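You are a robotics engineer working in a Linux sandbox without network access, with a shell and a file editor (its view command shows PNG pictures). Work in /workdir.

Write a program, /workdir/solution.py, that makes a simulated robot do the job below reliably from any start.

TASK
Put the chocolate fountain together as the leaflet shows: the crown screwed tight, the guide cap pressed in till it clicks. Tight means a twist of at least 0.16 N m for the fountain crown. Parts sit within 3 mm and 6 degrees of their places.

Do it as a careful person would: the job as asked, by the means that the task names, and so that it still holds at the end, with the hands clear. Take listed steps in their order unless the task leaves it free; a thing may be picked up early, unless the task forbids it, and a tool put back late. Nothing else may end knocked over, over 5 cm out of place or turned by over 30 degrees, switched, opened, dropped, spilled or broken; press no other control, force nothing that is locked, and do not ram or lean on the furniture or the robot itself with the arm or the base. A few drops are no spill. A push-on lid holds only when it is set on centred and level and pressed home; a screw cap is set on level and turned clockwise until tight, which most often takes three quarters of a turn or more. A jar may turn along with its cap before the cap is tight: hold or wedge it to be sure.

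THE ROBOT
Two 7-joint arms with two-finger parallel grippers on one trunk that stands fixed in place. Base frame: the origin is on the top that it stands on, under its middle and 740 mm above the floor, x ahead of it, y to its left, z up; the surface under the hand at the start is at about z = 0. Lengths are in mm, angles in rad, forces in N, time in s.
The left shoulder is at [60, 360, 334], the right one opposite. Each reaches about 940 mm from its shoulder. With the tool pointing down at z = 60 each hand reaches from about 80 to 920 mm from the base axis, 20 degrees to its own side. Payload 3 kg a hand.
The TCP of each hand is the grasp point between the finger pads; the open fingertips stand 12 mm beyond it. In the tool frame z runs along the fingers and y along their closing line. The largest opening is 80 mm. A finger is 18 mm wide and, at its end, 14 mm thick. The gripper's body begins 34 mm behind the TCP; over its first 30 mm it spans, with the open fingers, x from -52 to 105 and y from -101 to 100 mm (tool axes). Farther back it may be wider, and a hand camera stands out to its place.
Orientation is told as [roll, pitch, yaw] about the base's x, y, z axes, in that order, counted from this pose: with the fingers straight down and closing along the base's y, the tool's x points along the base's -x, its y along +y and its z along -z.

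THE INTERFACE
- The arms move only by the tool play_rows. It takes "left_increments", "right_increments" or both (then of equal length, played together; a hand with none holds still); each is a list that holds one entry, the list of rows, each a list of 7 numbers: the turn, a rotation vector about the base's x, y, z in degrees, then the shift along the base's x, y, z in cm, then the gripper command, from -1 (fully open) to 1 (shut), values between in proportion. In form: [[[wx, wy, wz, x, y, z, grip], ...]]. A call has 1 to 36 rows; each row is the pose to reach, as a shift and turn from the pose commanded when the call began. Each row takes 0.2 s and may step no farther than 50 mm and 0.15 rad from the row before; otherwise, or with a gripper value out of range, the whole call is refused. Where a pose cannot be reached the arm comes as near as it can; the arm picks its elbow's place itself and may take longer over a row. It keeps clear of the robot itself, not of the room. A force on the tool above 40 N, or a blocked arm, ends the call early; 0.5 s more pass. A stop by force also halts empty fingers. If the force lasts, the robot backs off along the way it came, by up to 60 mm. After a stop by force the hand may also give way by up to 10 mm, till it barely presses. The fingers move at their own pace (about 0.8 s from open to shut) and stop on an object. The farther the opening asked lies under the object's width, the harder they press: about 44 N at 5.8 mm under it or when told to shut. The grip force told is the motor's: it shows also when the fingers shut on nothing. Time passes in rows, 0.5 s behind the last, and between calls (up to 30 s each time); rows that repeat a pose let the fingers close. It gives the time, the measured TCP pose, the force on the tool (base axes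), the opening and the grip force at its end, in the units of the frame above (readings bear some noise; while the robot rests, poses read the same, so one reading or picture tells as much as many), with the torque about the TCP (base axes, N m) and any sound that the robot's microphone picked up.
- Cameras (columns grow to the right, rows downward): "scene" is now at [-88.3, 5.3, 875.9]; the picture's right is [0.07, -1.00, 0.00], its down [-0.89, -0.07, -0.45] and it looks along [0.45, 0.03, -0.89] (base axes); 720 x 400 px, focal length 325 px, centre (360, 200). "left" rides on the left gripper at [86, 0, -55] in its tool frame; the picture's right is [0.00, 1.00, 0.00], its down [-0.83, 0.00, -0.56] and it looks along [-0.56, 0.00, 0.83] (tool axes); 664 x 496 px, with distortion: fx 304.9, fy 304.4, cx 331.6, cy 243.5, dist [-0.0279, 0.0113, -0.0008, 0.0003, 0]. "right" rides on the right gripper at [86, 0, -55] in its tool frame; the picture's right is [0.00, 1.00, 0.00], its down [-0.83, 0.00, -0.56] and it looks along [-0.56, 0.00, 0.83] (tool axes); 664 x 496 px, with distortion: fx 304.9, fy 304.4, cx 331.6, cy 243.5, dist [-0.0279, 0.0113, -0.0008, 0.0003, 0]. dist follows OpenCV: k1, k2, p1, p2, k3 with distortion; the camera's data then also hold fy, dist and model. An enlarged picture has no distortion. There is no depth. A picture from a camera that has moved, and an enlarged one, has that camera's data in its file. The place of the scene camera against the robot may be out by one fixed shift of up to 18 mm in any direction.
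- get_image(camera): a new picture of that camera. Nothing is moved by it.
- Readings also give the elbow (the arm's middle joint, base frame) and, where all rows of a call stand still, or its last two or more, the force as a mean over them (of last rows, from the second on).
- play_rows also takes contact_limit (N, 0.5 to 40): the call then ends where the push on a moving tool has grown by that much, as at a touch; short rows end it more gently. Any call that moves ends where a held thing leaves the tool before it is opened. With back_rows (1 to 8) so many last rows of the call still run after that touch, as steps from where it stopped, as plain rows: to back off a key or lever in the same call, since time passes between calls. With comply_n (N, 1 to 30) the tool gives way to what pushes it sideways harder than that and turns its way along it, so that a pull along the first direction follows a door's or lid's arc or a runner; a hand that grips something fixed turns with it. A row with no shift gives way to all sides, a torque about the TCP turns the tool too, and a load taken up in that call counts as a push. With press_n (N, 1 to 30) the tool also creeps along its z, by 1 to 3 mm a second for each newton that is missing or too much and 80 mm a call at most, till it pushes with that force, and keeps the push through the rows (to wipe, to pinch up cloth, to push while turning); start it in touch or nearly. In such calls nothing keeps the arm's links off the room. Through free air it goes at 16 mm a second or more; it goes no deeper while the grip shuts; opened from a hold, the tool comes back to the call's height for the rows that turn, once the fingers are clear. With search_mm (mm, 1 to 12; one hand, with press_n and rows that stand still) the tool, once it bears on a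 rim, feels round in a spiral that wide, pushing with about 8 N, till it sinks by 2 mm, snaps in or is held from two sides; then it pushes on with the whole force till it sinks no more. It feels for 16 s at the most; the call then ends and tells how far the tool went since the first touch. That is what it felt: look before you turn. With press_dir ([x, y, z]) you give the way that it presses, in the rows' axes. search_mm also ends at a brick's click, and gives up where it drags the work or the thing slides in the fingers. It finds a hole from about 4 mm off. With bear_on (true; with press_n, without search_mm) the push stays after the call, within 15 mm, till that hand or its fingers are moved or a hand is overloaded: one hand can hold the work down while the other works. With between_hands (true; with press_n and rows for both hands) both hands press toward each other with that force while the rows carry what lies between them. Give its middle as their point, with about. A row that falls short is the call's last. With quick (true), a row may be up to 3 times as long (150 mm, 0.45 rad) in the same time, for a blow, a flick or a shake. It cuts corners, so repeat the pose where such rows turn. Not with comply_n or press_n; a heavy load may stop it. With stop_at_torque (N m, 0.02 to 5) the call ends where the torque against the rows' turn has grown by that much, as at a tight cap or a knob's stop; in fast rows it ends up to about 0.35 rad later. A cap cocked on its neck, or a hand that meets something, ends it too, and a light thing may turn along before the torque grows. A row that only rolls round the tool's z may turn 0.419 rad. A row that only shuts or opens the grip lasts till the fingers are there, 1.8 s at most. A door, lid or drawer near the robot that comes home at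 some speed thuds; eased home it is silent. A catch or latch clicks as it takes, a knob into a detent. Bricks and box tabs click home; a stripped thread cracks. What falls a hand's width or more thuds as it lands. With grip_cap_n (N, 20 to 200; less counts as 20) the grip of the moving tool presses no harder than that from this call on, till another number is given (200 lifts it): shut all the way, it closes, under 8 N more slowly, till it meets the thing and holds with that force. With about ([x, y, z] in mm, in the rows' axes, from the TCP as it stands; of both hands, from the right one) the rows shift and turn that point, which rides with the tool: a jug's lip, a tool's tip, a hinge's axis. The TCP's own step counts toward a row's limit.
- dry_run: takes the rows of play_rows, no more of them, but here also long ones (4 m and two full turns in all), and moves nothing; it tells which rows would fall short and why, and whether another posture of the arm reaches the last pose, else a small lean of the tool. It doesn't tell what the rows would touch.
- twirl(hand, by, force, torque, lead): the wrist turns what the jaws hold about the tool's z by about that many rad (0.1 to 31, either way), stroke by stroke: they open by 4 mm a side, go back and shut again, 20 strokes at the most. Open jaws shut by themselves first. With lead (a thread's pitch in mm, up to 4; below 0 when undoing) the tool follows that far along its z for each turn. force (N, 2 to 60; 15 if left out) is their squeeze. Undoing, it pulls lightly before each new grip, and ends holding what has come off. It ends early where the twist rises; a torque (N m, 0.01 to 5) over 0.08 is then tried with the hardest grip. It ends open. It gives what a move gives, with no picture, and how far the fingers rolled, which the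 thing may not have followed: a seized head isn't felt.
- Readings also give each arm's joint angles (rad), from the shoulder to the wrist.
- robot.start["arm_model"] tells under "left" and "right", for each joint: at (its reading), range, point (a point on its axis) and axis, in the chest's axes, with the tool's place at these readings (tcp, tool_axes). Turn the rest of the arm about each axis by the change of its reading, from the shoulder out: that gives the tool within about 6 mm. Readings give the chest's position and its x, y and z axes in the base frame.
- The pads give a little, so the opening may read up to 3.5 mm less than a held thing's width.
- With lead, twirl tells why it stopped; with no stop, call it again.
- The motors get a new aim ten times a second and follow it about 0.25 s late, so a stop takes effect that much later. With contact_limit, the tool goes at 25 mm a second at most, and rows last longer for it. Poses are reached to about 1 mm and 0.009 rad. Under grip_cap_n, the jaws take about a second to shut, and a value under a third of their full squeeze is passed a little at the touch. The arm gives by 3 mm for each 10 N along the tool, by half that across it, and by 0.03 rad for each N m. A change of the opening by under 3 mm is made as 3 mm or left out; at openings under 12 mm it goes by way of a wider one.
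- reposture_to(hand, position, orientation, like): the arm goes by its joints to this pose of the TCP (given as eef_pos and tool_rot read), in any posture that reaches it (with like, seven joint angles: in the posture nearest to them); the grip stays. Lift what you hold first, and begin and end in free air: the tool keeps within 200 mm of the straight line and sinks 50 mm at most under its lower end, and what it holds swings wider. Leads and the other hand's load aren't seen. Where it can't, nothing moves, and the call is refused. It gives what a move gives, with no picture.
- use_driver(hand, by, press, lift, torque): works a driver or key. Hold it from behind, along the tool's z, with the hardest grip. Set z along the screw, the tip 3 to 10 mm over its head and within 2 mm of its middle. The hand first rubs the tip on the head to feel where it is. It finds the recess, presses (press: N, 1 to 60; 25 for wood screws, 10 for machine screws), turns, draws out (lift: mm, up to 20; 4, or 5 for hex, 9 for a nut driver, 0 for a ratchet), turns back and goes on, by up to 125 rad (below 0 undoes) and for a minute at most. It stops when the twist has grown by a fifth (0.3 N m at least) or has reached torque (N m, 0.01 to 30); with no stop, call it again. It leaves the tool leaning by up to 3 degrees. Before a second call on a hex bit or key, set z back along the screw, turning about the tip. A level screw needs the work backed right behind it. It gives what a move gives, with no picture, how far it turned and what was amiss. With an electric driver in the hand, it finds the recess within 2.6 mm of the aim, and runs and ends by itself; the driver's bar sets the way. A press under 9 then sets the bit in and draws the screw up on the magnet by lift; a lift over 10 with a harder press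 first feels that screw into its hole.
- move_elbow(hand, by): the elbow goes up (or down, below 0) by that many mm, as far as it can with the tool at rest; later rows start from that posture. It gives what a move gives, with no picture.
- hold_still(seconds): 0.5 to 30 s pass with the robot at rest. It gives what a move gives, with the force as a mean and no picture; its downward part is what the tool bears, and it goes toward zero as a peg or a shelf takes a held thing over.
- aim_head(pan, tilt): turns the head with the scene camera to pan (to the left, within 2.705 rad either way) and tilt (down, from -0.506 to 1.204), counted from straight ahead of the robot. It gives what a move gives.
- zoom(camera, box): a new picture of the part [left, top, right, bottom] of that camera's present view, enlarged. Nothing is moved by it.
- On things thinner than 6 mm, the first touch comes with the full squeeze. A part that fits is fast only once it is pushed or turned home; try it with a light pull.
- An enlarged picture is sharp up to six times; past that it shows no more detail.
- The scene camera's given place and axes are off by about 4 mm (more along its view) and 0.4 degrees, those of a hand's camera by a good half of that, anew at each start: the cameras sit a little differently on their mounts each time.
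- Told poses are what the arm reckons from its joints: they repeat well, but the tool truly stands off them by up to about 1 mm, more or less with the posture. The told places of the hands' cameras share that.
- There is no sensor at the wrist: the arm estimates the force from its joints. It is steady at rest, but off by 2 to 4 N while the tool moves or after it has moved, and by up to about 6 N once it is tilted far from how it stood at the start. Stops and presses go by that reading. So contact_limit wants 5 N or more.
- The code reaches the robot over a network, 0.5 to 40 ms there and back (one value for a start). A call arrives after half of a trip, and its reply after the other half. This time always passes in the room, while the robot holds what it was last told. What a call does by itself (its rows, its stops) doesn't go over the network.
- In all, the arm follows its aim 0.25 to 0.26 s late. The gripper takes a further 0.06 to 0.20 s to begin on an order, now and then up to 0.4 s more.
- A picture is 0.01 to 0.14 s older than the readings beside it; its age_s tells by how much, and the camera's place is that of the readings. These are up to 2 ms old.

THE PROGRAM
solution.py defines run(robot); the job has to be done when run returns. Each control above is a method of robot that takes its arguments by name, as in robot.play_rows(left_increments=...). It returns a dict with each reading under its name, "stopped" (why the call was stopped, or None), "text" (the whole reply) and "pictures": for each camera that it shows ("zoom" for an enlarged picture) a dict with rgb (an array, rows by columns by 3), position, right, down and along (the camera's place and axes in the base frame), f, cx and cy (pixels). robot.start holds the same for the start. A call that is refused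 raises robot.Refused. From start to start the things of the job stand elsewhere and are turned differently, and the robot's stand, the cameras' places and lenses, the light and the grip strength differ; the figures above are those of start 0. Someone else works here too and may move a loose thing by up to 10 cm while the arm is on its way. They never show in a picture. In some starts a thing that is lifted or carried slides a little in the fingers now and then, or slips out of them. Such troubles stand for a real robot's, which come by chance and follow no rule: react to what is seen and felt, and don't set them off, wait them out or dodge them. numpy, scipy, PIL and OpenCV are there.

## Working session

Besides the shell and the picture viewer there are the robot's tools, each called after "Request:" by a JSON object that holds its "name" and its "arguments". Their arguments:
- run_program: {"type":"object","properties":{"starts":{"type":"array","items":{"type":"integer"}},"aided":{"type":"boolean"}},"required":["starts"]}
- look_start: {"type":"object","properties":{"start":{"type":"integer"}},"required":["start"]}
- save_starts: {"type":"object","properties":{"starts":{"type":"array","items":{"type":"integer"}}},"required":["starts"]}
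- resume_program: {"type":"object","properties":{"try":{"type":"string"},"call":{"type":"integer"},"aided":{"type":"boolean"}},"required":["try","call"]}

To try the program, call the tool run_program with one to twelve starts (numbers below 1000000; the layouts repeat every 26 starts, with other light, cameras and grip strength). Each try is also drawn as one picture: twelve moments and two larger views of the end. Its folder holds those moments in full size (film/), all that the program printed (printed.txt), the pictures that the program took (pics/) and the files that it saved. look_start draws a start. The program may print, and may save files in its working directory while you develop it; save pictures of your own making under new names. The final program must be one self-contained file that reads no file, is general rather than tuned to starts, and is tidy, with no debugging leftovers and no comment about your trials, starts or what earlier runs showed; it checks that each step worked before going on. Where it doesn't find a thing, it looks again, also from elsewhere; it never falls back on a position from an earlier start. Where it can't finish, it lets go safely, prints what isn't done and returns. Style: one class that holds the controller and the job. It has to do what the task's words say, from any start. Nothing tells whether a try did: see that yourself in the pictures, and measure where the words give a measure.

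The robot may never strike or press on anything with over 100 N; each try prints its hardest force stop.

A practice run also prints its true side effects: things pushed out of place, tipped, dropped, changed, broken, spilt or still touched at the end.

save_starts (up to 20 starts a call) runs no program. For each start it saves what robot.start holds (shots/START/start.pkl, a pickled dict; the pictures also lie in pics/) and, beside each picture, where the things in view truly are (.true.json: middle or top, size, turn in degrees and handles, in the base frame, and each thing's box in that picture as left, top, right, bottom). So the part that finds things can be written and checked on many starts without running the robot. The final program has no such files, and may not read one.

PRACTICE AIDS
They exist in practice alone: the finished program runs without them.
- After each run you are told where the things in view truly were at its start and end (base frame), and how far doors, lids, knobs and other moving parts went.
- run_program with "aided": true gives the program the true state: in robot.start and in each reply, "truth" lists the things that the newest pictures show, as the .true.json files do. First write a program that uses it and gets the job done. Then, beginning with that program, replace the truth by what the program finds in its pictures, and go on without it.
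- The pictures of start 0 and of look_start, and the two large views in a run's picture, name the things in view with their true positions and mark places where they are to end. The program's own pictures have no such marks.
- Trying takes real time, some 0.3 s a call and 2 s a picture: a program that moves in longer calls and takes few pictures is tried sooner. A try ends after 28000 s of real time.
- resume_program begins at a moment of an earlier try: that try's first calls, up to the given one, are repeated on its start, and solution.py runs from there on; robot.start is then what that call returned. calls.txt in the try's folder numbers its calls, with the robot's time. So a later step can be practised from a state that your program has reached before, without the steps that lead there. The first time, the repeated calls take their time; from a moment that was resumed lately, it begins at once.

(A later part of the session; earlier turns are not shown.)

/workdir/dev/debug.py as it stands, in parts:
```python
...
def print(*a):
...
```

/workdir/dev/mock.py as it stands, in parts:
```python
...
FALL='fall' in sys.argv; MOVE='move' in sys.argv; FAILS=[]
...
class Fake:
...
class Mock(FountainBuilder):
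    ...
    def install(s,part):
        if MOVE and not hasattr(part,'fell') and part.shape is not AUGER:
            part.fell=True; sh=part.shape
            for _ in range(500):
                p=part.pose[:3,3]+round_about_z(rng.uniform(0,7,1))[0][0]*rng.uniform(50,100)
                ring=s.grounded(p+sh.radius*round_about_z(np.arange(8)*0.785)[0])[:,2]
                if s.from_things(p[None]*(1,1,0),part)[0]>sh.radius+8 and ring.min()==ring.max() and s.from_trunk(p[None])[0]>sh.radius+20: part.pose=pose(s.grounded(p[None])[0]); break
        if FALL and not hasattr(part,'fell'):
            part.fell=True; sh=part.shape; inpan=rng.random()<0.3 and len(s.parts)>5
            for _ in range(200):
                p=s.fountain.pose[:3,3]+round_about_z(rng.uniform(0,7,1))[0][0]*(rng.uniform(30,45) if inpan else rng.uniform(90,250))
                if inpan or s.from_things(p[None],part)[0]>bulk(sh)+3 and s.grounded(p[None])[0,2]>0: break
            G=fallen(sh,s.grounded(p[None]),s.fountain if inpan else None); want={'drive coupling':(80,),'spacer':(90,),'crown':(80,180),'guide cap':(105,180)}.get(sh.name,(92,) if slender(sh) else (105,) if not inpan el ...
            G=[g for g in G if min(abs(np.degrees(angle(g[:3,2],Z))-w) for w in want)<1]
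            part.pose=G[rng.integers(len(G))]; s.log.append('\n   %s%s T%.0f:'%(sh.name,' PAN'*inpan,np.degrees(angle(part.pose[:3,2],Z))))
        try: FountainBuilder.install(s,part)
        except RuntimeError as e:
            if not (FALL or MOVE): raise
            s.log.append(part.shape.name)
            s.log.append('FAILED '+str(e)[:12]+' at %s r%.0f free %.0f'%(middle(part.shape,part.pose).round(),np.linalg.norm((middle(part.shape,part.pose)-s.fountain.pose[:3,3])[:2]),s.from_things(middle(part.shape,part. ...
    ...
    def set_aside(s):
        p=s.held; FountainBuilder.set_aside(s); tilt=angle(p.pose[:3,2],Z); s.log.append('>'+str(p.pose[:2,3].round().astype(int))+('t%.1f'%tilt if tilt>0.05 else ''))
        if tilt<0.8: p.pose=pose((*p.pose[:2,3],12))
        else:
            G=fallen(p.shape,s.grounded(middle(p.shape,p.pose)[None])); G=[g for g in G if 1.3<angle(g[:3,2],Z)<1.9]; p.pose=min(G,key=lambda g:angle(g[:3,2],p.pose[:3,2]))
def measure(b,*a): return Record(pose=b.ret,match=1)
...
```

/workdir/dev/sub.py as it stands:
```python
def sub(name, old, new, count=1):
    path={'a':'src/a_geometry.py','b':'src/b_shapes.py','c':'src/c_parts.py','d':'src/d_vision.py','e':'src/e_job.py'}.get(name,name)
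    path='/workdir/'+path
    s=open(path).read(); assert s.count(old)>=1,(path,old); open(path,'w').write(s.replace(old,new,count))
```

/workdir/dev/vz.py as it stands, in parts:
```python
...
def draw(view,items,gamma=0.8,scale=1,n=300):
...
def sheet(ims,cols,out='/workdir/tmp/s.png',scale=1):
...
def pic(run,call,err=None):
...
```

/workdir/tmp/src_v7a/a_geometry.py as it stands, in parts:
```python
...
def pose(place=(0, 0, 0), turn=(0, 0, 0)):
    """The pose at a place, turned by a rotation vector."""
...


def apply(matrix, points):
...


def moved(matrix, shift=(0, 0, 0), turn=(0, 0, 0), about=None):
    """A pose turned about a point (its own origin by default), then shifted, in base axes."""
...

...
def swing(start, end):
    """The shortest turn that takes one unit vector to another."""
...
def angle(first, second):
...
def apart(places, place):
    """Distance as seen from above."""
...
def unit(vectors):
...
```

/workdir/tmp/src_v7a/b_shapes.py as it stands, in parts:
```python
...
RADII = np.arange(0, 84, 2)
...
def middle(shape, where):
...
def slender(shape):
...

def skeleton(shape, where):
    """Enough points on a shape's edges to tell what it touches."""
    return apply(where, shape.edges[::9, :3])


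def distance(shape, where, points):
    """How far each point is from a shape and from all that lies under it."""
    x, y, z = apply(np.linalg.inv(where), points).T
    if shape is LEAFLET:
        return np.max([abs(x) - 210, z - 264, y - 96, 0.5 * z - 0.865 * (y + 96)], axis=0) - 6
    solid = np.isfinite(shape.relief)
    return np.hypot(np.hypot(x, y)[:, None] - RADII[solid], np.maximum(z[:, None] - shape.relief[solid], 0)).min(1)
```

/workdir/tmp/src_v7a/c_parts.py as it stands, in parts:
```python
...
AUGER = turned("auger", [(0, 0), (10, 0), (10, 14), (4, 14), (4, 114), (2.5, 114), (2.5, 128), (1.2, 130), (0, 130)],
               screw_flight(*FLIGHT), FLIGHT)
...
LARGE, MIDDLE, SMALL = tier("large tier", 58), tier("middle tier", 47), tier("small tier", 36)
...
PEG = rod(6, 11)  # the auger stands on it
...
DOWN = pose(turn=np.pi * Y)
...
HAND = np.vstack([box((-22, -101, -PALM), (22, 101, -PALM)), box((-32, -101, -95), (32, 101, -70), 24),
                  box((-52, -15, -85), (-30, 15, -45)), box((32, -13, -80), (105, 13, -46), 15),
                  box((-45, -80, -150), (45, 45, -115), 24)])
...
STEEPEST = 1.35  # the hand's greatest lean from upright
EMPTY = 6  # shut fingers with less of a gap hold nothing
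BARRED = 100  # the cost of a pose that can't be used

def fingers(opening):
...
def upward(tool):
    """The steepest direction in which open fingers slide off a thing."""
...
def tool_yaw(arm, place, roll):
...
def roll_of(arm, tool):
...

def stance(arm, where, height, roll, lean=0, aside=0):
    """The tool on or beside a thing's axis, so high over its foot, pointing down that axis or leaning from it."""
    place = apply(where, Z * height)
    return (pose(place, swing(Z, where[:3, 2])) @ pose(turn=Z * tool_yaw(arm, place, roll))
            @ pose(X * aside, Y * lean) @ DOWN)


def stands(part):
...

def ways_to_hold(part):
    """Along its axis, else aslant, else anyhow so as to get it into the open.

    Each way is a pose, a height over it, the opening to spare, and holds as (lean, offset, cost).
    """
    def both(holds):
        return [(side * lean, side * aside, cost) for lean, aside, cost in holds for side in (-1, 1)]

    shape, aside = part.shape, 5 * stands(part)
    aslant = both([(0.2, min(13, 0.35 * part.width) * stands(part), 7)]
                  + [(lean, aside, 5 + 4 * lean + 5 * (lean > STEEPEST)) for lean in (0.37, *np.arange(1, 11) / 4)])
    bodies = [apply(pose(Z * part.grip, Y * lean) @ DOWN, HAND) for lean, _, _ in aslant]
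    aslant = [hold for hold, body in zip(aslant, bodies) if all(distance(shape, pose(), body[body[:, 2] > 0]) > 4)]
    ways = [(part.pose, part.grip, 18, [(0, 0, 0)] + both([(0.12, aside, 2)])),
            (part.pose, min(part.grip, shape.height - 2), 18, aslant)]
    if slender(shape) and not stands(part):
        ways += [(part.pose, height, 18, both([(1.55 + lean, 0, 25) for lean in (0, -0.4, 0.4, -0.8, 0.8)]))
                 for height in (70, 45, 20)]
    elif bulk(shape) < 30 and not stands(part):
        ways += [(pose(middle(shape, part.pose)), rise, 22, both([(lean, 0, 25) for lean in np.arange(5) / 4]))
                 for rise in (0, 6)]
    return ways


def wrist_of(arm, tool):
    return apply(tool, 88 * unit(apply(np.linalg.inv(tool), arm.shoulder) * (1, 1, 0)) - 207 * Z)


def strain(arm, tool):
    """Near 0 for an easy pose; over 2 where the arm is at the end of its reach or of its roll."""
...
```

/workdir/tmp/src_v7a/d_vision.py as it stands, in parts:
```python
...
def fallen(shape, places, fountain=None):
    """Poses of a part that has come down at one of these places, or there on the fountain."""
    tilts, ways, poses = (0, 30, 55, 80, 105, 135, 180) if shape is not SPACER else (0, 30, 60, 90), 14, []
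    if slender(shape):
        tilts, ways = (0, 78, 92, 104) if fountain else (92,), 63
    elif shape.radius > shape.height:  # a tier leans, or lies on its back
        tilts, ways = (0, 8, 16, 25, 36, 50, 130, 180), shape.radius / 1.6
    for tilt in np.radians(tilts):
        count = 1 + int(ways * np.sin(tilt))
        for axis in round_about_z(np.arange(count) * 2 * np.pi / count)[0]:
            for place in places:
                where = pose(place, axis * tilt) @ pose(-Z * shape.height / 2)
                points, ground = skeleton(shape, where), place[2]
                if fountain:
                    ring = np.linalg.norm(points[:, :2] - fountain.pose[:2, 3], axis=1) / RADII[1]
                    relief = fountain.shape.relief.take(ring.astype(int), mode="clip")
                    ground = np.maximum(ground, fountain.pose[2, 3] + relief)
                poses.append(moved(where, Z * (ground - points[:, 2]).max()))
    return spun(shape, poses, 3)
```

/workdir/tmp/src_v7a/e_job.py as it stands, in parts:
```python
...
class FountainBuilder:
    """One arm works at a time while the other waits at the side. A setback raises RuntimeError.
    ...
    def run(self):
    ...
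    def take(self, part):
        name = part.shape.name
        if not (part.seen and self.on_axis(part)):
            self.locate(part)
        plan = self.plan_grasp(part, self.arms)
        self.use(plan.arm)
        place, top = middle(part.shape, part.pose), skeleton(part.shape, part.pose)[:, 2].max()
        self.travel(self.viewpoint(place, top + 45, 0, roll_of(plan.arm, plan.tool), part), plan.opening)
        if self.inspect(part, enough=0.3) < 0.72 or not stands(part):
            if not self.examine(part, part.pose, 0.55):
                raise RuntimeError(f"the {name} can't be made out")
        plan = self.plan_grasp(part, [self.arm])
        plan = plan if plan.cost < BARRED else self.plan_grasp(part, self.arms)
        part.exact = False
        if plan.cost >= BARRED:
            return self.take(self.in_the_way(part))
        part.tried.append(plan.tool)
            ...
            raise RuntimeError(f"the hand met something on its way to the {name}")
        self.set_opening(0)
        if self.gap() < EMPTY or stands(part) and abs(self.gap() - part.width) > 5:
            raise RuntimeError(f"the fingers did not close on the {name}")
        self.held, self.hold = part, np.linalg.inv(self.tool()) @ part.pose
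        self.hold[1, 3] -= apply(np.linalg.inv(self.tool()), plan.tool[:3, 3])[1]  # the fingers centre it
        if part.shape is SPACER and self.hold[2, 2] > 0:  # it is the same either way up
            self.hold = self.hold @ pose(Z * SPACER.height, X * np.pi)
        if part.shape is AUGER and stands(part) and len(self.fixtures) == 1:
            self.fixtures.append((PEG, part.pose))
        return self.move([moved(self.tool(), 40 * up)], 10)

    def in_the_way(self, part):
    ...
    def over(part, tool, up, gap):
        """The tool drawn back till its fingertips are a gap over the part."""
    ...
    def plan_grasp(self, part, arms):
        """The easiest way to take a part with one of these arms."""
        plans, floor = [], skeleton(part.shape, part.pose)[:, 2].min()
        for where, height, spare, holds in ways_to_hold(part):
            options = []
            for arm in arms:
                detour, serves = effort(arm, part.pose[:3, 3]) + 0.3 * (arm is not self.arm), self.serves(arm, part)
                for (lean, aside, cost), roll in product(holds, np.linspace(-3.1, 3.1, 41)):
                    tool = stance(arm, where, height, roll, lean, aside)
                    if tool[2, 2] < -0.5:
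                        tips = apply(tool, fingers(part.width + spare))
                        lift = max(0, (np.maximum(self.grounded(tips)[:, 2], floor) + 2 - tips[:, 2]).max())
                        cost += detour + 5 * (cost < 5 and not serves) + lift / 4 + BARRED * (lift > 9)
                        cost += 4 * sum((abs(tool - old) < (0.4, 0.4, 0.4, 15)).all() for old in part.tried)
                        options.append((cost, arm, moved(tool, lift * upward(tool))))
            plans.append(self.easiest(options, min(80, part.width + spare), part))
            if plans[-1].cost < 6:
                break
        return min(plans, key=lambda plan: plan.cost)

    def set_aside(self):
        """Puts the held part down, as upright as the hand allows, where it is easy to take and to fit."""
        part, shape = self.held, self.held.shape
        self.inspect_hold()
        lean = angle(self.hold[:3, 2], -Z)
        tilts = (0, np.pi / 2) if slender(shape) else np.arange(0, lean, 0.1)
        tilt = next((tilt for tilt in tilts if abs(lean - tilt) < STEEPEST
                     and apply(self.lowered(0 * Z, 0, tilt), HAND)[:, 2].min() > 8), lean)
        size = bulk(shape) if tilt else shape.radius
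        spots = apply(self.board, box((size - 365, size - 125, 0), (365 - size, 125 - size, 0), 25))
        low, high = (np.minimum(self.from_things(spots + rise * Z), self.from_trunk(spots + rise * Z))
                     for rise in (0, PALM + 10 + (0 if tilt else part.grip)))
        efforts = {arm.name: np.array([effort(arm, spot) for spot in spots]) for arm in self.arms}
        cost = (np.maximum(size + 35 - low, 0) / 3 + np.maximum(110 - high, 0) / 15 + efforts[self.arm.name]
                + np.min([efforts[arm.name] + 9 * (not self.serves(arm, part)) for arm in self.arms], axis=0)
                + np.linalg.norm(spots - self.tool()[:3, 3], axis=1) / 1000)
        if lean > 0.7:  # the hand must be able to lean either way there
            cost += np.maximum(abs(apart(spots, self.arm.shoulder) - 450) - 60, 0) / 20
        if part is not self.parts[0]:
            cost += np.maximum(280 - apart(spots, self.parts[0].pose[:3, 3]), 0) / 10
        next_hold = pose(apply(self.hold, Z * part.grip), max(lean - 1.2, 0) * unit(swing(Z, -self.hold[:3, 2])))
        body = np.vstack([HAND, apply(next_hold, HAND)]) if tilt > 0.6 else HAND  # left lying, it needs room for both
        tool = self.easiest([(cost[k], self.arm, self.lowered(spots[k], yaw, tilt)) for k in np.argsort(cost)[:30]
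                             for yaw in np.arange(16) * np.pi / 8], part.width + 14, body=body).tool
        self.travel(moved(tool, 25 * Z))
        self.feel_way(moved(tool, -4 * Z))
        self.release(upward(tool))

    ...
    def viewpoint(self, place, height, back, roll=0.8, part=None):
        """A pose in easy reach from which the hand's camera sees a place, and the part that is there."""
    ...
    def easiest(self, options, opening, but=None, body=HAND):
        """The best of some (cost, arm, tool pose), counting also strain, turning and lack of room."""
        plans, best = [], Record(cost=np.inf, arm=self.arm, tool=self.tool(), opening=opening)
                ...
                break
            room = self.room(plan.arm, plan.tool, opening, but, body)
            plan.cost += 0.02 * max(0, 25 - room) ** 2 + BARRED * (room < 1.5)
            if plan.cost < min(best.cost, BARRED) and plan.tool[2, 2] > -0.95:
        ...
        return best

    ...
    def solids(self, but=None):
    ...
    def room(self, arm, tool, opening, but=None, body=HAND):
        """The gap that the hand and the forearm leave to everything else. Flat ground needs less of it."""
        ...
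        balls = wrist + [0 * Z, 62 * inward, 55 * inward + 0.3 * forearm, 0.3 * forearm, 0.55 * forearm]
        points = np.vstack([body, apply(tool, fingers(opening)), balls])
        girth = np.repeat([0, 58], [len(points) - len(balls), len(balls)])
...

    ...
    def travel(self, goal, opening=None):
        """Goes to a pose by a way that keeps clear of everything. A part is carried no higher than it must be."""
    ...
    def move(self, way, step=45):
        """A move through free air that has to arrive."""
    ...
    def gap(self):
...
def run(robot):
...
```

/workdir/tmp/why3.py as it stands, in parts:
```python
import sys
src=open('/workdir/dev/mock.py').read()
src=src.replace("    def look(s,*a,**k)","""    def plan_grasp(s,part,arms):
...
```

```bash
cd /workdir && export OMP_NUM_THREADS=1 && python3 - <<'E'
exec(open('dev/vz.py').read())
a=pic('032_start52',108); b=pic('032_start52',110)
sheet([draw(a,[]),draw(b,[])],2)
E
```

```text
(no output)
```

View /workdir/tmp/s.png

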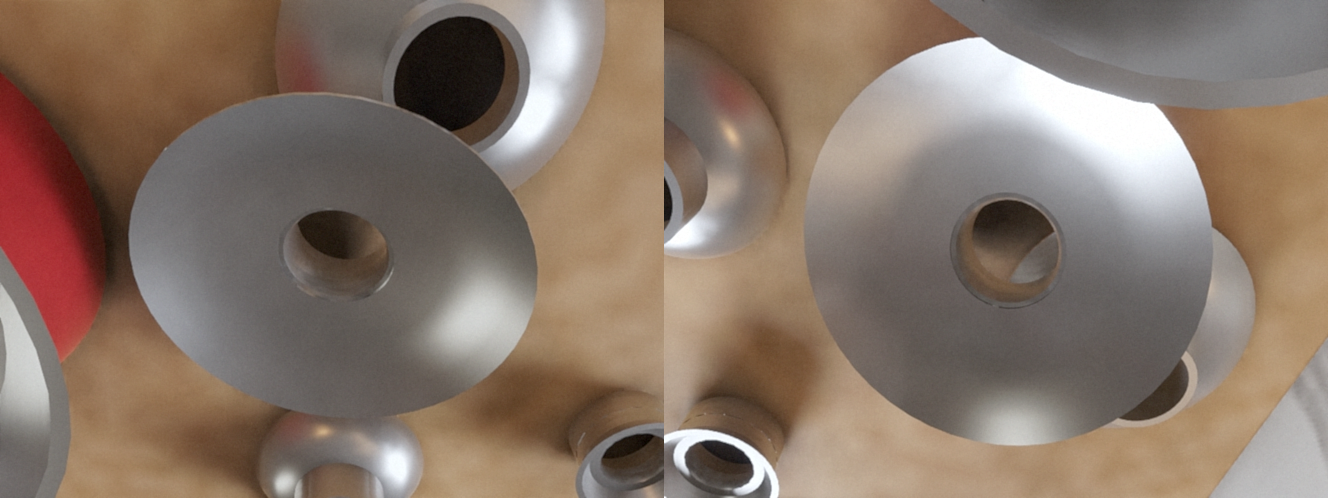

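```bash
cd /workdir && cat runs/031_*/printed.txt | grep -E "drop|lost" | sort -k3,3 | cut -c1-130; grep -h "DROP" runs/032*/printed.txt
```

```text
!! drop auger row 10/13 from [521 -63 251] -> [486.0, -46.0, 91.0] tilt 81 yaw -109.0 r from base 24
!! drop auger row 3/11 from [450 -213 248] -> [519.0, -184.0, 23.0] tilt 90 yaw 123.0 r from base 133
!! drop auger row 6/10 from [493 -69 244] -> [572.0, -169.0, 23.0] tilt 90 yaw -135.0 r from base 193
!! drop auger row 6/11 from [361 -75 247] -> [365.0, -14.0, 94.0] tilt 105 yaw -12.0 r from base 34
!! drop auger row 8/11 from [410 -26 233] -> [412.0, -33.0, 137.0] tilt 0 yaw 88.0 r from base 37
!! drop auger row 9/12 from [481 19 244] -> [484.0, 6.0, 137.0] tilt 0 yaw 109.0 r from base 27
!! drop cap row 11/14 from [536 -40 284] -> [536.0, -42.0, 87.0] tilt 0 yaw -3.0 r from base 44
!! drop cap row 2/13 from [305 204 115] -> [300.0, 209.0, 27.0] tilt 0 yaw 52.0 r from base 275
!! drop cap row 5/10 from [478 16 224] -> [497.0, 24.0, 25.0] tilt 108 yaw -71.0 r from base 107
!! drop cap row 6/11 from [528 41 232] -> [506.0, 9.0, 87.0] tilt 180 yaw 16.0 r from base 31
!! drop cap row 6/13 from [570 128 200] -> [572.0, 137.0, 27.0] tilt 0 yaw 70.0 r from base 180
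!! drop cap row 6/13 from [579 148 199] -> [602.0, 128.0, 25.0] tilt 108 yaw 77.0 r from base 168
!! drop cap row 9/14 from [523 25 246] -> [527.0, 29.0, 27.0] tilt 0 yaw -94.0 r from base 94
!! drop coupling row 1/7 from [350 -130 135] -> [352.0, -131.0, 25.0] tilt 0 yaw 45.0 r from base 123
!! drop coupling row 1/9 from [608 -60 120] -> [609.0, -60.0, 25.0] tilt 0 yaw -34.0 r from base 119
!! drop coupling row 2/9 from [604 -63 150] -> [603.0, -65.0, 25.0] tilt 0 yaw -145.0 r from base 123
!! drop coupling row 3/16 from [622 20 163] -> [625.0, 20.0, 25.0] tilt 0 yaw 28.0 r from base 121
!! drop coupling row 4/9 from [519 15 147] -> [535.0, 35.0, 23.0] tilt 90 yaw 105.0 r from base 114
!! drop coupling row 7/11 from [454 -44 162] -> [484.0, -38.0, 82.0] tilt 90 yaw -87.0 r from base 39
!! drop crown row 1/12 from [555 197 89] -> [549.0, 223.0, 25.0] tilt 0 yaw -78.0 r from base 237
!! drop crown row 10/13 from [535 -43 275] -> [523.0, -26.0, 85.0] tilt 0 yaw 22.0 r from base 35
!! drop crown row 2/13 from [527 150 108] -> [551.0, 166.0, 34.0] tilt 79 yaw -45.0 r from base 237
!! drop crown row 4/10 from [509 78 186] -> [516.0, 90.0, 25.0] tilt 0 yaw -29.0 r from base 120
!! drop crown row 5/12 from [365 78 183] -> [368.0, 79.0, 25.0] tilt 0 yaw 133.0 r from base 129
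!! drop crown row 7/12 from [464 24 229] -> [479.0, 1.0, 94.0] tilt 79 yaw -177.0 r from base 34
!! drop crown row 8/11 from [441 15 276] -> [426.0, 5.0, 85.0] tilt 0 yaw 0.0 r from base 35
!! drop crown row 9/12 from [499 -39 275] -> [482.0, -11.0, 93.0] tilt 79 yaw 25.0 r from base 35
!! drop small tier row 2/10 from [401 107 135] -> [405.0, 122.0, 30.0] tilt 0 yaw 165.0 r from base 154
!! drop small tier row 2/10 from [595 112 134] -> [599.0, 115.0, 30.0] tilt 0 yaw -3.0 r from base 179
!! drop small tier row 2/10 from [612 82 134] -> [619.0, 93.0, 30.0] tilt 0 yaw 14.0 r from base 170
!! drop small tier row 3/11 from [621 114 153] -> [626.0, 126.0, 30.0] tilt 0 yaw -104.0 r from base 198
!! drop small tier row 4/12 from [565 -148 221] -> [583.0, -169.0, 30.0] tilt 0 yaw 49.0 r from base 176
!! drop small tier row 5/10 from [491 -0 224] -> [603.0, 12.0, 36.0] tilt 118 yaw 144.0 r from base 206
!! drop small tier row 6/10 from [530 -2 255] -> [698.0, 22.0, 18.0] tilt 0 yaw 21.0 r from base 253
!! drop small tier row 9/11 from [529 -94 284] -> [503.0, -86.0, 102.0] tilt 23 yaw -74.0 r from base 39
!! drop spacer row 1/10 from [453 -156 107] -> [453.0, -155.0, 22.0] tilt 0 yaw -80.0 r from base 133
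!! drop spacer row 1/10 from [468 -170 116] -> [474.0, -194.0, 22.0] tilt 0 yaw 113.0 r from base 169
!! drop spacer row 10/18 from [495 -151 217] -> [498.0, -176.0, 24.0] tilt 6 yaw 142.0 r from base 168
!! drop spacer row 4/11 from [546 -131 185] -> [546.0, -131.0, 22.0] tilt 0 yaw -154.0 r from base 101
!! drop spacer row 6/9 from [458 -42 274] -> [505.0, -73.0, 91.0] tilt 90 yaw -20.0 r from base 44
!! drop spacer row 9/15 from [426 -100 238] -> [432.0, -128.0, 22.0] tilt 0 yaw 148.0 r from base 116
!! drop tube row 10/12 from [495 -48 380] -> [371.0, -21.0, 113.0] tilt 85 yaw 54.0 r from base 78
!! drop tube row 4/10 from [538 -113 296] -> [560.0, -203.0, 32.0] tilt 94 yaw -174.0 r from base 183
!! drop tube row 6/15 from [276 -111 275] -> [284.0, -216.0, 32.0] tilt 94 yaw 9.0 r from base 230
!! drop tube row 7/12 from [434 -125 333] -> [413.0, -223.0, 32.0] tilt 94 yaw 157.0 r from base 176
!! drop tube row 7/15 from [540 -70 320] -> [557.0, -79.0, 86.0] tilt 0 yaw -31.0 r from base 127
!! drop tube row 8/16 from [515 -144 299] -> [517.0, -137.0, 86.0] tilt 0 yaw 166.0 r from base 129
!! DROP #49 auger row 5 from [494 -120 239] base [441 -29]
!! DROP #102 large tier row 10 from [373 24 275] base [440 -29]
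!! DROP #111 large tier row 8 from [609 19 178] base [636 -266]
!! DROP #340 guide cap row 8 from [630 12 151] base [636 -266]
!! DROP #86 auger row 4 from [461 -127 239] base [503 -29]
!! DROP #161 spacer row 14 from [530 -68 260] base [503 -30]
```

```bash
cd /workdir && cat runs/0[34]*/log.txt | grep -o "heard: snap.*\|gap [0-9.]*  \['heard" | grep gap | sort | uniq -c; python3 - <<'E'
exec(open('dev/sub.py').read())
sub('c','''def stance(arm, where, height, roll, lean=0, aside=0):
    """The tool on or beside a thing's axis, so high over its foot, pointing down that axis or leaning from it."""
    place = apply(where, Z * height)
    return (pose(place, swing(Z, where[:3, 2])) @ pose(turn=Z * tool_yaw(arm, place, roll))
            @ pose(X * aside, Y * lean) @ DOWN)
''','''def stance(arm, where, height, roll, offset=pose()):
    """The tool on a thing's axis, so high over its foot and pointing down that axis, or offset from there."""
    place = apply(where, Z * height)
    return pose(place, swing(Z, where[:3, 2])) @ pose(turn=Z * tool_yaw(arm, place, roll)) @ offset @ DOWN
''')
s=open('src/c_parts.py').read()
a=s.index('def ways_to_hold'); b=s.index('def wrist_of')
s=s[:a]+'''def ways_to_hold(part):
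    """Along its axis, else aslant, else anyhow so as to get it into the open, or by the rim to turn a tier over.

    Each way is a pose, a height over it, an opening, and holds as (the tool's offset from there, cost).
    """
    def both(holds):
        return [(pose(X * side * aside, Y * side * lean), cost) for lean, aside, cost in holds for side in (-1, 1)]

    shape, aside, opening = part.shape, 5 * stands(part), part.width + 18
    aslant = both([(0.2, min(13, 0.35 * part.width) * stands(part), 7)]
                  + [(lean, aside, 5 + 4 * lean + 5 * (lean > STEEPEST)) for lean in (0.37, *np.arange(1, 11) / 4)])
    bodies = [apply(pose(Z * part.grip) @ moved(offset, -offset[:3, 3]) @ DOWN, HAND) for offset, _ in aslant]
    aslant = [hold for hold, body in zip(aslant, bodies) if all(distance(shape, pose(), body[body[:, 2] > 0]) > 4)]
    ways = [(part.pose, part.grip, opening, [(pose(), 0)] + both([(0.12, aside, 2)])),
            (part.pose, min(part.grip, shape.height - 2), opening, aslant)]
    if stands(part):
        return ways
    if slender(shape):
        return ways + [(part.pose, height, opening, both([(1.55 + lean, 0, 25) for lean in (0, -0.4, 0.4, -0.8, 0.8)]))
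                       for height in (70, 45, 20)]
    if is_tier(shape):
        pinches = [(pose(Y * side * (shape.radius - 7), X * side * (slope(shape) + askew - np.pi / 2)), 25 + 20 * askew)
                   for askew in np.arange(8) / 10 for side in (-1, 1)]
        return ways + [(part.pose @ DOWN, -5.5, PINCH, pinches)]
    return ways + [(pose(middle(shape, part.pose)), rise, opening + 4, both([(lean / 4, 0, 25) for lean in range(5)]))
                   for rise in (0, 6)]


'''+s[b:]
open('src/c_parts.py','w').write(s)
sub('c','''EMPTY = 6  # shut fingers with less of a gap hold nothing
''','''EMPTY = 1.2  # shut fingers with less of a gap hold nothing
PINCH = 28  # the opening that goes over a tier's rim
''')
sub('b','''def skeleton(''','''def is_tier(shape):
    return shape.radius > shape.height


def slope(shape):
    """How steep a tier's dome is."""
    return np.arctan2(15, shape.radius - 19)


def skeleton(''')
sub('d','''    elif shape.radius > shape.height:  # a tier leans, or lies on its back
        tilts, ways = (0, 8, 16, 25, 36, 50, 130, 180), shape.radius / 1.6
''','''    elif is_tier(shape):  # it leans, or lies on its rim and collar, or on its back
        lying = np.degrees(np.arctan2(shape.height, 18 - shape.radius))
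        tilts, ways = (0, 8, 16, 25, 36, 50, lying, 154, 167, 180), shape.radius / 1.6
''')
sub('e','''        for where, height, spare, holds in ways_to_hold(part):''','''        for where, height, opening, holds in ways_to_hold(part):''')
sub('e','''                for (lean, aside, cost), roll in product(holds, np.linspace(-3.1, 3.1, 41)):
                    tool = stance(arm, where, height, roll, lean, aside)''','''                for (offset, cost), roll in product(holds, np.linspace(-3.1, 3.1, 41)):
                    tool = stance(arm, where, height, roll, offset)''')
sub('e','fingers(part.width + spare))','fingers(opening))')
sub('e','self.easiest(options, min(80, part.width + spare), part)','self.easiest(options, opening, part)')
sub('e','''        self.travel(self.viewpoint(place, top + 45, 0, roll_of(plan.arm, plan.tool), part), plan.opening)
''','''        self.travel(self.viewpoint(place, top + 45, 0, roll_of(plan.arm, plan.tool), part), part.width + 18)
''')
sub('e','''        if part.shape is AUGER and stands(part) and len(self.fixtures) == 1:
            self.fixtures.append((PEG, part.pose))
        return self.move([moved(self.tool(), 40 * up)], 10)
''','''        if plan.opening == PINCH:  # the dome swings in line with the fingers as it rises
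            axis = unit(np.array([0, np.sign(self.hold[1, 2]), np.tan(slope(part.shape))]))
            self.hold = moved(self.hold, turn=swing(self.hold[:3, 2], axis), about=0 * Z)
        if part.shape is AUGER and stands(part) and len(self.fixtures) == 1:
            self.fixtures.append((PEG, part.pose))
        return self.move([moved(self.tool(), (80 if plan.opening == PINCH else 40) * up)], 10)
''')
sub('dev/mock.py',""".get(sh.name,(92,) if slender(sh) else (105,) if not inpan else (30,))""",""".get(sh.name,(92,) if slender(sh) else (np.degrees(np.arctan2(35,18-sh.radius)),)*1 if (inpan:=inpan) is False and rng.random()<0.5 else (180,) if not inpan else (25,))""")
sub('dev/mock.py',"if tilt<0.8: p.pose","if tilt<(np.arctan2(p.shape.radius,14) if is_tier(p.shape) else 0.8): p.pose")
sub('dev/mock.py',"1.3<angle(g[:3,2],Z)<1.9]","1.3<angle(g[:3,2],Z)<(2.5 if is_tier(p.shape) else 1.9)]")
sub('dev/mock.py',"if FALL and not hasattr(part,'fell'):","if FALL and not hasattr(part,'fell') and (is_tier(part.shape) or 'tiers' not in sys.argv):")
E
export OMP_NUM_THREADS=1; (python3 dev/mock.py fall tiers 0 1 2 3 4 5 > tmp/m1.txt 2>&1 &  python3 dev/mock.py fall tiers 6 7 8 9 10 11 > tmp/m2.txt 2>&1; wait); cat tmp/m1.txt tmp/m2.txt | cut -c1-220
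```

```text
     25 gap 0.0  ['heard
      1 gap 28.6  ['heard
      1 gap 79.5  ['heard
      4 gap 79.6  ['heard
      6 gap 79.8  ['heard
     13 gap 79.9  ['heard
     13 gap 80.0  ['heard
0 t534 cpu14 dry32 R R R 
   large tier T180: L*19 >[ 606 -107]t0.9 L R 
   middle tier T130: R*21 >[254  77]t1.1 R R 
   small tier T117: R*23 >[235  78]t1.5 R15!13 >[257  52]t0.4 R R R | room 9 small tier right [224, 99, 220] | strain 3.0 large tier left [675, 60, 434] 
1 t491 cpu14 dry25 R R R 
   large tier T180: R*19 >[ 536 -228]t0.9 R R 
   middle tier T130: R*21 >[ 502 -359]t1.1 R R 
   small tier T180: R*23 >[ 563 -307]t1.5 R15 >[ 563 -302]t0.8 R R L | room 0 small tier right [402, 30, 179] | strain 2.9 large tier right [692, -102, 434] 
2 t496 cpu11 dry27 R R L 
   large tier PAN T25: L R 
   middle tier T180: L*21 >[442 172]t1.1 L R1!12 
   small tier T180: L*23 >[444 278]t1.5 L10 >[438 177]t0.4 L L L | room 12 spacer right [453, -161, 31] | strain 4.3 small tier left [434, -242, 437] 
3 t510 cpu14 dry35 R4 >[ 582 -297] R R R 
   large tier PAN T25: R R 
   middle tier T180: L*21 >[429 166]t1.1 L R 
   small tier T117: R*23 >[ 550 -312]t1.5 R12!8 >[ 550 -304]t0.6 R R L | room 8 small tier right [550, -281, 30] | strain 3.3 middle tier left [407, 203, 186] 
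4 t559 cpu14 dry50 R R R 
   large tier T139: L*19 >[448 286]t0.9 L R 
   middle tier T180: L*21 >[441 170]t1.1 L L 
   small tier T180: L*23 >[429 184]t1.5 L*23 >[428 158]t1.5 L*23 >[428 158]t1.5 L*23 >[452 155]t1.5 L*23 >[429 184]t1.5 L*23 >[452 155]t1.5 small tier FAILED the small ti at [469. 151.  36.] r183 free 98 L L | room 13 mi
5 t489 cpu9 dry24 R R R 
   large tier T139: R*19 >[ 570 -262]t0.9 R R 
   middle tier T130: R*21 >[ 552 -297]t1.1 R R!13 
   small tier T180: L*23 >[436 325]t1.5 L12 >[442 320]t0.6 L L L | room 13 middle tier right [532, -53, 275] | strain 4.1 small tier left [414, 338, 226] 
6 t529 cpu21 dry46 R5 >[ 624 -189]t0.1 R R1!13 R 
   large tier T180: R*19 >[ 542 -228]t0.9 R R5!4 >[ 473 -374] R 
   middle tier T130: R*21 >[ 469 -355]t1.1 R R 
   small tier T180: R*23 >[ 535 -317]t1.5 R13 >[ 535 -354]t0.6 R R L | room 4 spacer right [381, -32, 30] | strain 2.3 small tier right [659, -51, 423] 
7 t493 cpu14 dry22 R R R 
   large tier T180: R*19 >[ 455 -318]t0.9 R R 
   middle tier T180: R*21 >[ 471 -326]t1.1 R R 
   small tier T117: R*23 >[ 547 -260]t1.5 R13 >[ 540 -301]t0.6 R L L | room 1 small tier right [543, -236, 99] | strain 2.2 large tier right [686, -126, 434] 
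8 t500 cpu11 dry26 R R R 
   large tier T139: R*19 >[ 559 -218]t0.9 R R 
   middle tier T130: R*21 >[ 543 -256]t1.1 R R 
   small tier T180: R*23 >[ 510 -337]t1.5 R13 >[ 507 -352]t0.6 R L L | room 13 middle tier right [504, -89, 275] | strain 2.6 small tier right [354, -317, 127] 
9 t487 cpu13 dry28 R R R 
   large tier T180: R*19 >[ 513 -308]t0.9 R R 
   middle tier T180: R*21 >[ 540 -317]t1.1 R R 
   small tier T180: R*23 >[ 533 -267]t1.5 R13 >[ 532 -285]t0.6 R L L | room 0 small tier right [522, -247, 100] | strain 3.4 large tier right [713, -198, 426] 
10 t490 cpu15 dry21 R R R 
   large tier T180: R*19 >[ 528 -343]t0.9 R R 
   middle tier T180: R*21 >[ 533 -329]t1.1 R R 
   small tier T180: R*23 >[ 541 -254]t1.5 R12 >[ 549 -252]t0.6 R R L | room 11 large tier right [473, -321, 148] | strain 3.4 large tier right [673, -120, 426] 
11 t459 cpu15 dry18 R R R 
   large tier PAN T25: R R 
   middle tier T180: R*21 >[ 547 -332]t1.1 R R 
   small tier T180: R*23 >[ 548 -306]t1.5 R12 >[ 556 -306]t0.6 R L L | room 0 middle tier right [524, -293, 109] | strain 3.0 middle tier right [630, 30, 432] 
```

```bash
cd /workdir && export OMP_NUM_THREADS=1 && python3 - <<'E'
import sys
sys.argv=['x','fall','tiers']
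src=open('dev/mock.py').read()
exec(src)
_room=FountainBuilder.room
orig=Fake.play_rows
def pr(s,**k):
    w=s.worst; r=orig(s,**k)
    if s.worst!=w and s.worst[0]<3: 
        b=s.b; T=b.tool(); print('WORST',s.worst,'held',b.held and b.held.shape.name,'from',T[:3,3].round(),T[:3,2].round(2),'to',r[b.arm.name+'_eef_pos'].round(),'cl' if 'contact_limit' in k else '', 'lowest',apply(T,HAND)[:,2].min().round())
    return r
Fake.play_rows=pr
pg=FountainBuilder.plan_grasp
def plan(s,part,arms):
    if part.shape is SMALL and not stands(part) and s.n==4 and len(part.tried)<3:
        es=s.easiest
        def e(o,*a,**k):
            r=es(o,*a,**k); print('   way',len(o),'cost %.1f'%r.cost,'strain %.1f room %.0f'%(strain(r.arm,r.tool),s.room(r.arm,r.tool,r.opening,part)),r.tool[:3,2].round(2)); return r
        s.easiest=e; print('S',middle(SMALL,part.pose).round(),part.pose[:3,2].round(2)); r=pg(s,part,arms); del s.easiest; return r
    return pg(s,part,arms)
Mock.plan_grasp=plan
for n in (4,9,11,1):
    rng=np.random.default_rng(n); f=Fake(n); b=Mock(f); f.b=b; b.n=n; b.pics=0; b.log=[]; b.cr=False; b.run()
E
```

```text
S [555. 147.  30.] [ 0. -0. -1.]
   way 0 cost inf strain 0.0 room 247 [ 0. -0. -1.]
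   way 0 cost inf strain 0.0 room 247 [ 0. -0. -1.]
   way 1312 cost 29.5 strain 0.0 room 20 [-0.6  -0.04 -0.8 ]
S [555. 147.  30.] [ 0. -0. -1.]
   way 0 cost inf strain 0.0 room 89 [-0. -0. -1.]
   way 0 cost inf strain 0.0 room 89 [-0. -0. -1.]
   way 656 cost 29.5 strain 0.0 room 20 [-0.58  0.14 -0.8 ]
S [444. 175.  36.] [ 0.72 -0.52 -0.46]
   way 0 cost inf strain 0.0 room 127 [ 0.  0. -1.]
   way 89 cost 27.8 strain 0.0 room 2 [-0.32  0.43 -0.84]
   way 543 cost 25.1 strain 0.0 room 34 [-0.03 -0.65 -0.76]
S [444. 175.  36.] [ 0.72 -0.52 -0.46]
   way 0 cost inf strain 0.0 room 97 [-0. -0. -1.]
   way 45 cost 28.0 strain 0.0 room 2 [-0.32  0.43 -0.84]
   way 271 cost 25.0 strain 0.0 room 64 [ 0.12 -0.27 -0.96]
S [444. 151.  36.] [ 0.85 -0.28 -0.46]
   way 0 cost inf strain 0.0 room 166 [ 0. -0. -1.]
   way 88 cost 122.7 strain 0.0 room 0 [-0.69  0.19 -0.7 ]
   way 547 cost 25.0 strain 0.0 room 45 [ 0.17 -0.59 -0.79]
S [444. 151.  36.] [ 0.85 -0.28 -0.46]
   way 0 cost inf strain 0.0 room 73 [-0. -0. -1.]
   way 44 cost 122.7 strain 0.0 room 0 [-0.69  0.19 -0.7 ]
   way 273 cost 25.0 strain 0.0 room 52 [ 0.21 -0.17 -0.96]
The fountain is together: the crown is tight and the cap has clicked.
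WORST (0, 'small tier', 'right', (np.float64(522.0), np.float64(-247.0), np.float64(100.0))) held None from [ 535. -270.   73.] [ 0.34 -0.63 -0.7 ] to [ 522. -247.  100.]  lowest 25.0
The fountain is together: the crown is tight and the cap has clicked.
WORST (0, 'middle tier', 'right', (np.float64(524.0), np.float64(-293.0), np.float64(109.0))) held None from [ 540. -320.   88.] [ 0.42 -0.7  -0.57] to [ 524. -293.  109.]  lowest 24.0
The fountain is together: the crown is tight and the cap has clicked.
WORST (0, 'small tier', 'right', (np.float64(402.0), np.float64(30.0), np.float64(179.0))) held None from [496. -44. 310.] [-0.  0. -1.] to [362.  53. 126.]  lowest 344.0
The fountain is together: the crown is tight and the cap has clicked.
```

```bash
cd /workdir && export OMP_NUM_THREADS=1 && python3 - <<'E'
import sys
sys.argv=['x','fall','tiers']
src=open('dev/mock.py').read()
exec(src)
orig=Fake.play_rows
def pr(s,**k):
    w=s.worst; b=s.b; T0=b.tool(); r=orig(s,**k)
    if s.worst!=w and s.worst[0]<3: 
        for row in k[b.arm.name+'_increments'][0]:
            T=moved(T0,np.array(row[3:6])*10,np.radians(row[:3])); print(T[:3,3].round(),T[:3,2].round(2),'room %.0f %.0f'%(b.room(b.arm,T,b.gap(),b.target),b.room(b.arm,T,b.gap())),[(sh.name[:5],int(distance(sh,w_,apply(T,HAND)).min())) for sh,w_ in b.solids()],b.gap())
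        import traceback; print([f.name for f in traceback.extract_stack()][-8:], b.fountain.pose[:3,3])
    return r
Fake.play_rows=pr
for n in (1,):
    rng=np.random.default_rng(n); f=Fake(n); b=Mock(f); f.b=b; b.n=n; b.pics=0; b.log=[]; b.cr=False; b.run()
E
```

```text
[496. -44. 310.] [-0.  0. -1.] room 70 22 [('leafl', 227), ('rod', 357), ('fount', 116), ('small', 22), ('crown', 344), ('guide', 404)] 80.0
[488. -35. 297.] [-0.  0. -1.] room 59 11 [('leafl', 212), ('rod', 344), ('fount', 102), ('small', 11), ('crown', 334), ('guide', 396)] 80.0
[479. -27. 284.] [-0.  0. -1.] room 53 1 [('leafl', 199), ('rod', 331), ('fount', 91), ('small', 0), ('crown', 324), ('guide', 385)] 80.0
[470. -19. 271.] [ 0.  0. -1.] room 50 0 [('leafl', 185), ('rod', 321), ('fount', 81), ('small', 0), ('crown', 315), ('guide', 372)] 80.0
[460. -11. 257.] [ 0.  0. -1.] room 54 0 [('leafl', 169), ('rod', 312), ('fount', 73), ('small', 0), ('crown', 302), ('guide', 360)] 80.0
[451.  -4. 244.] [ 0.  0. -1.] room 50 0 [('leafl', 154), ('rod', 304), ('fount', 62), ('small', 0), ('crown', 289), ('guide', 348)] 80.0
[442.   4. 231.] [ 0.  0. -1.] room 41 0 [('leafl', 141), ('rod', 299), ('fount', 52), ('small', 0), ('crown', 278), ('guide', 336)] 80.0
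[432.  11. 218.] [ 0.  0. -1.] room 37 0 [('leafl', 130), ('rod', 297), ('fount', 41), ('small', 0), ('crown', 267), ('guide', 324)] 80.0
[422.  18. 205.] [ 0.  0. -1.] room 26 0 [('leafl', 119), ('rod', 290), ('fount', 25), ('small', 0), ('crown', 256), ('guide', 314)] 80.0
[412.  24. 192.] [ 0.  0. -1.] room 7 0 [('leafl', 110), ('rod', 277), ('fount', 7), ('small', 0), ('crown', 245), ('guide', 304)] 80.0
[402.  30. 179.] [ 0.  0. -1.] room 0 0 [('leafl', 93), ('rod', 266), ('fount', 0), ('small', 0), ('crown', 236), ('guide', 293)] 80.0
[392.  36. 165.] [ 0.  0. -1.] room 1 0 [('leafl', 73), ('rod', 259), ('fount', 0), ('small', 0), ('crown', 228), ('guide', 279)] 80.0
[382.  42. 152.] [ 0.  0. -1.] room 7 0 [('leafl', 54), ('rod', 255), ('fount', 6), ('small', 0), ('crown', 221), ('guide', 265)] 80.0
[372.  48. 139.] [ 0.  0. -1.] room 15 2 [('leafl', 37), ('rod', 254), ('fount', 15), ('small', 2), ('crown', 214), ('guide', 253)] 80.0
[362.  53. 126.] [ 0.  0. -1.] room 21 12 [('leafl', 21), ('rod', 251), ('fount', 21), ('small', 12), ('crown', 203), ('guide', 242)] 80.0
[362.  53. 126.] [ 0.  0. -1.] room 21 12 [('leafl', 21), ('rod', 251), ('fount', 21), ('small', 12), ('crown', 203), ('guide', 242)] 80.0
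[362.  53. 126.] [ 0.  0. -1.] room 21 12 [('leafl', 21), ('rod', 251), ('fount', 21), ('small', 12), ('crown', 203), ('guide', 242)] 80.0
['install', 'take', 'take', 'travel', 'move', 'follow', 'call', 'pr'] [442. -70.  12.]
The fountain is together: the crown is tight and the cap has clicked.
```

```bash
cd /workdir && python3 - <<'E'
exec(open('dev/sub.py').read())
sub('b','''    """How far each point is from a shape and from all that lies under it."""''','''    """How far each point is from a shape, taken as solid down to its foot."""''')
sub('b','''    return np.hypot(np.hypot(x, y)[:, None] - RADII[solid], np.maximum(z[:, None] - shape.relief[solid], 0)).min(1)
''','''    beyond = z[:, None] - np.clip(z[:, None], 0, shape.relief[solid])
    return np.hypot(np.hypot(x, y)[:, None] - RADII[solid], beyond).min(1)
''')
sub('c','all(distance(shape, pose(), body[body[:, 2] > 0]) > 4)','distance(shape, pose(), body).min() > 4')
sub('e','''            room = self.room(plan.arm, plan.tool, opening, but, body)
''','''            room = min(self.room(plan.arm, moved(plan.tool, back * upward(plan.tool)), opening, but, body)
                       for back in (0, 35))
''')
sub('e','''            cost += np.maximum(abs(apart(spots, self.arm.shoulder) - 450) - 60, 0) / 20
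''','''            cost += np.maximum(abs(apart(spots, self.arm.shoulder) - 450) - 60, 0) / 20 + np.maximum(170 - high, 0) / 30
''')
E
export OMP_NUM_THREADS=1; (python3 dev/mock.py fall tiers 0 1 2 3 4 5 12 13 14 > tmp/m1.txt 2>&1 &  python3 dev/mock.py fall tiers 6 7 8 9 10 11 15 19 21 > tmp/m2.txt 2>&1; wait); cat tmp/m1.txt tmp/m2.txt | tr -d '\n' | sed 's/\([0-9]* t[0-9]* cpu\)/\n\1/g; s/  */ /g; s/ tier//g' | cut -c1-330
```

```text
0 t534 cpu17 dry30 R R R large T180: L*19 >[621 -92]t0.9 L R middle T130: R*21 >[254 77]t1.1 R R small T117: R*23 >[235 78]t1.5 R15!13 >[243 69]t0.4 R R R | room 13 middle right [402, 2, 275] | strain 1.3 small right [441, -29, 252] 
1 t496 cpu19 dry24 R R R large T180: R*19 >[ 536 -228]t0.9 R R middle T130: R*21 >[ 477 -359]t1.1 R R small T180: R*23 >[ 545 -380]t1.5 R13 >[ 551 -386]t0.6 R R L | room 8 small right [461, 61, 124] | strain 1.5 riser tube right [386, -368, 149] 
2 t501 cpu12 dry25 R R L large PAN T25: L R middle T180: L*21 >[434 270]t1.1 L R1!12 small T180: L*23 >[444 278]t1.5 L10 >[438 177]t0.4 L L L | room 12 spacer right [453, -161, 31] | strain 2.0 small left [451, -258, 110] 
3 t513 cpu14 dry34 R4 >[ 582 -297] R R R large PAN T25: R R middle T180: L*21 >[429 166]t1.1 L R small T117: R*23 >[ 576 -383]t1.5 R12 >[ 575 -376]t0.6 R R L | room 13 middle left [510, -23, 275] | strain 3.3 middle left [407, 203, 186] 
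4 t563 cpu19 dry37 R R R large T139: L*19 >[448 286]t0.9 L R middle T180: L*21 >[416 170]t1.1 L L small T180: L*23 >[429 184]t1.5 L*23 >[428 158]t1.5 L*23 >[428 158]t1.5 L*23 >[418 216]t1.5 L12!7 >[420 209]t0.6 L small FAILED the small ti at [495. -30. 190.] r0 free 0 L L | room 7 small left [420, 186, 30] | strain 4.0 middle le
5 t497 cpu11 dry25 R R R large T139: R*19 >[ 573 -321]t0.9 R R middle T130: R*21 >[ 552 -322]t1.1 R R!13 small T180: L*23 >[436 325]t1.5 L12 >[442 320]t0.6 L L L | room 13 middle right [530, -54, 275] | strain 4.0 small left [412, 336, 163] 
12 t473 cpu10 dry12 R1!13 R R large PAN T25: R R middle T130: R*21 >[ 435 -327]t1.1 R R small T117: R*23 >[ 569 -367]t1.5 R13 >[ 562 -361]t0.6 R L L | room 9 small right [636, 18, 146] | strain 1.5 spacer right [379, -390, 71] 
13 t498 cpu15 dry23 R1 R R large T180: R*19 >[ 551 -293]t0.9 R R middle T180: R*21 >[ 556 -377]t1.1 R R small T117: R*23 >[ 573 -376]t1.5 R12 >[ 557 -388]t0.6 R L L | room 13 middle right [490, -159, 275] | strain 2.2 large right [725, -291, 107] 
14 t568 cpu20 dry51 R5 >[ 375 -216]t0.1 R L L1 large T180: R*19 >[ 317 -188]t0.9 L L middle T180: R*21 >[ 331 -185]t1.1 L L5 >[576 261] L small T117: L15 >[480 174]t0.8 L L L | room 12 riser tube left [99, -127, 250] | strain 2.3 drive coupling right [362, -237, 159] 
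6 t531 cpu26 dry45 R5 >[ 624 -189]t0.1 R R1!13 R large T180: R*19 >[ 542 -228]t0.9 R R5!4 >[ 473 -374] R middle T130: R*21 >[ 574 -255]t1.1 R R small T180: R*23 >[ 558 -341]t1.5 R12 >[ 559 -354]t0.6 R R L | room 4 spacer right [381, -32, 30] | strain 1.3 small right [504, -29, 252] 
7 t503 cpu13 dry24 R R R large T180: R*19 >[ 466 -343]t0.9 R R middle T180: R*21 >[ 471 -326]t1.1 R R small T117: R*23 >[ 579 -332]t1.5 R12 >[ 566 -350]t0.6 R L L | room 13 middle right [529, -65, 275] | strain 3.9 large right [430, -377, 186] 
8 t490 cpu10 dry21 R R R large T139: R*19 >[ 577 -222]t0.9 R R middle T130: R*21 >[ 546 -259]t1.1 R R small T180: R*23 >[ 558 -337]t1.5 R13 >[ 556 -352]t0.6 R L L | room 13 middle right [504, -89, 275] | strain 1.3 small right [474, -49, 252] 
9 t490 cpu13 dry25 R R R large T180: R*19 >[ 491 -308]t0.9 R R middle T180: R*21 >[ 542 -304]t1.1 R R small T180: R*23 >[ 564 -338]t1.5 R10 >[ 559 -355]t0.4 R L L | room 8 large right [432, -303, 190] | strain 3.5 large right [432, -300, 175] 
10 t495 cpu13 dry19 R R R large T180: R*19 >[ 505 -348]t0.9 R R middle T180: R*21 >[ 533 -353]t1.1 R R small T180: R*23 >[ 540 -368]t1.5 R12 >[ 548 -369]t0.6 R R L | room 11 small right [377, 68, 130] | strain 3.0 large right [445, -345, 157] 
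11 t457 cpu10 dry18 R R R large PAN T25: R R middle T180: R*21 >[ 565 -341]t1.1 R R small T180: R*23 >[ 549 -351]t1.5 R12 >[ 556 -356]t0.6 R L L | room 13 middle right [464, -140, 275] | strain 1.3 small right [431, -103, 252] 
15 t554 cpu16 dry26 R R R large T180: L*19 >[445 292]t0.9 R R middle T130: R*21 >[ 459 -327]t1.1 R R small T180: R*23 >[480 -45]t1.5 L13 >[432 44]t0.6 R R L >[505 225] R | room 13 middle right [641, -222, 273] | strain 4.5 large left [413, 331, 186] 
19 t495 cpu12 dry20 R R R >[ 585 -154] L large T180: L*19 >[456 214]t0.9 L R middle T130: R*21 >[ 567 -335]t1.1 R R small T117: L15 >[432 49]t0.4 L L1 L | room 13 middle right [661, 84, 275] | strain 2.5 large left [393, 183, 121] 
21 t544 cpu10 dry28 R R R large T139: R*19 >[ 648 -268]t0.9 R R middle T130: R*21 >[212 134]t1.1 R R small T117: R*23 >[259 68]t1.5 R*23 >[198 135]t1.5 R15 >[258 54]t0.4 R R R | room 11 spacer right [521, -273, 77] | strain 2.2 spacer right [521, -273, 71] 
```

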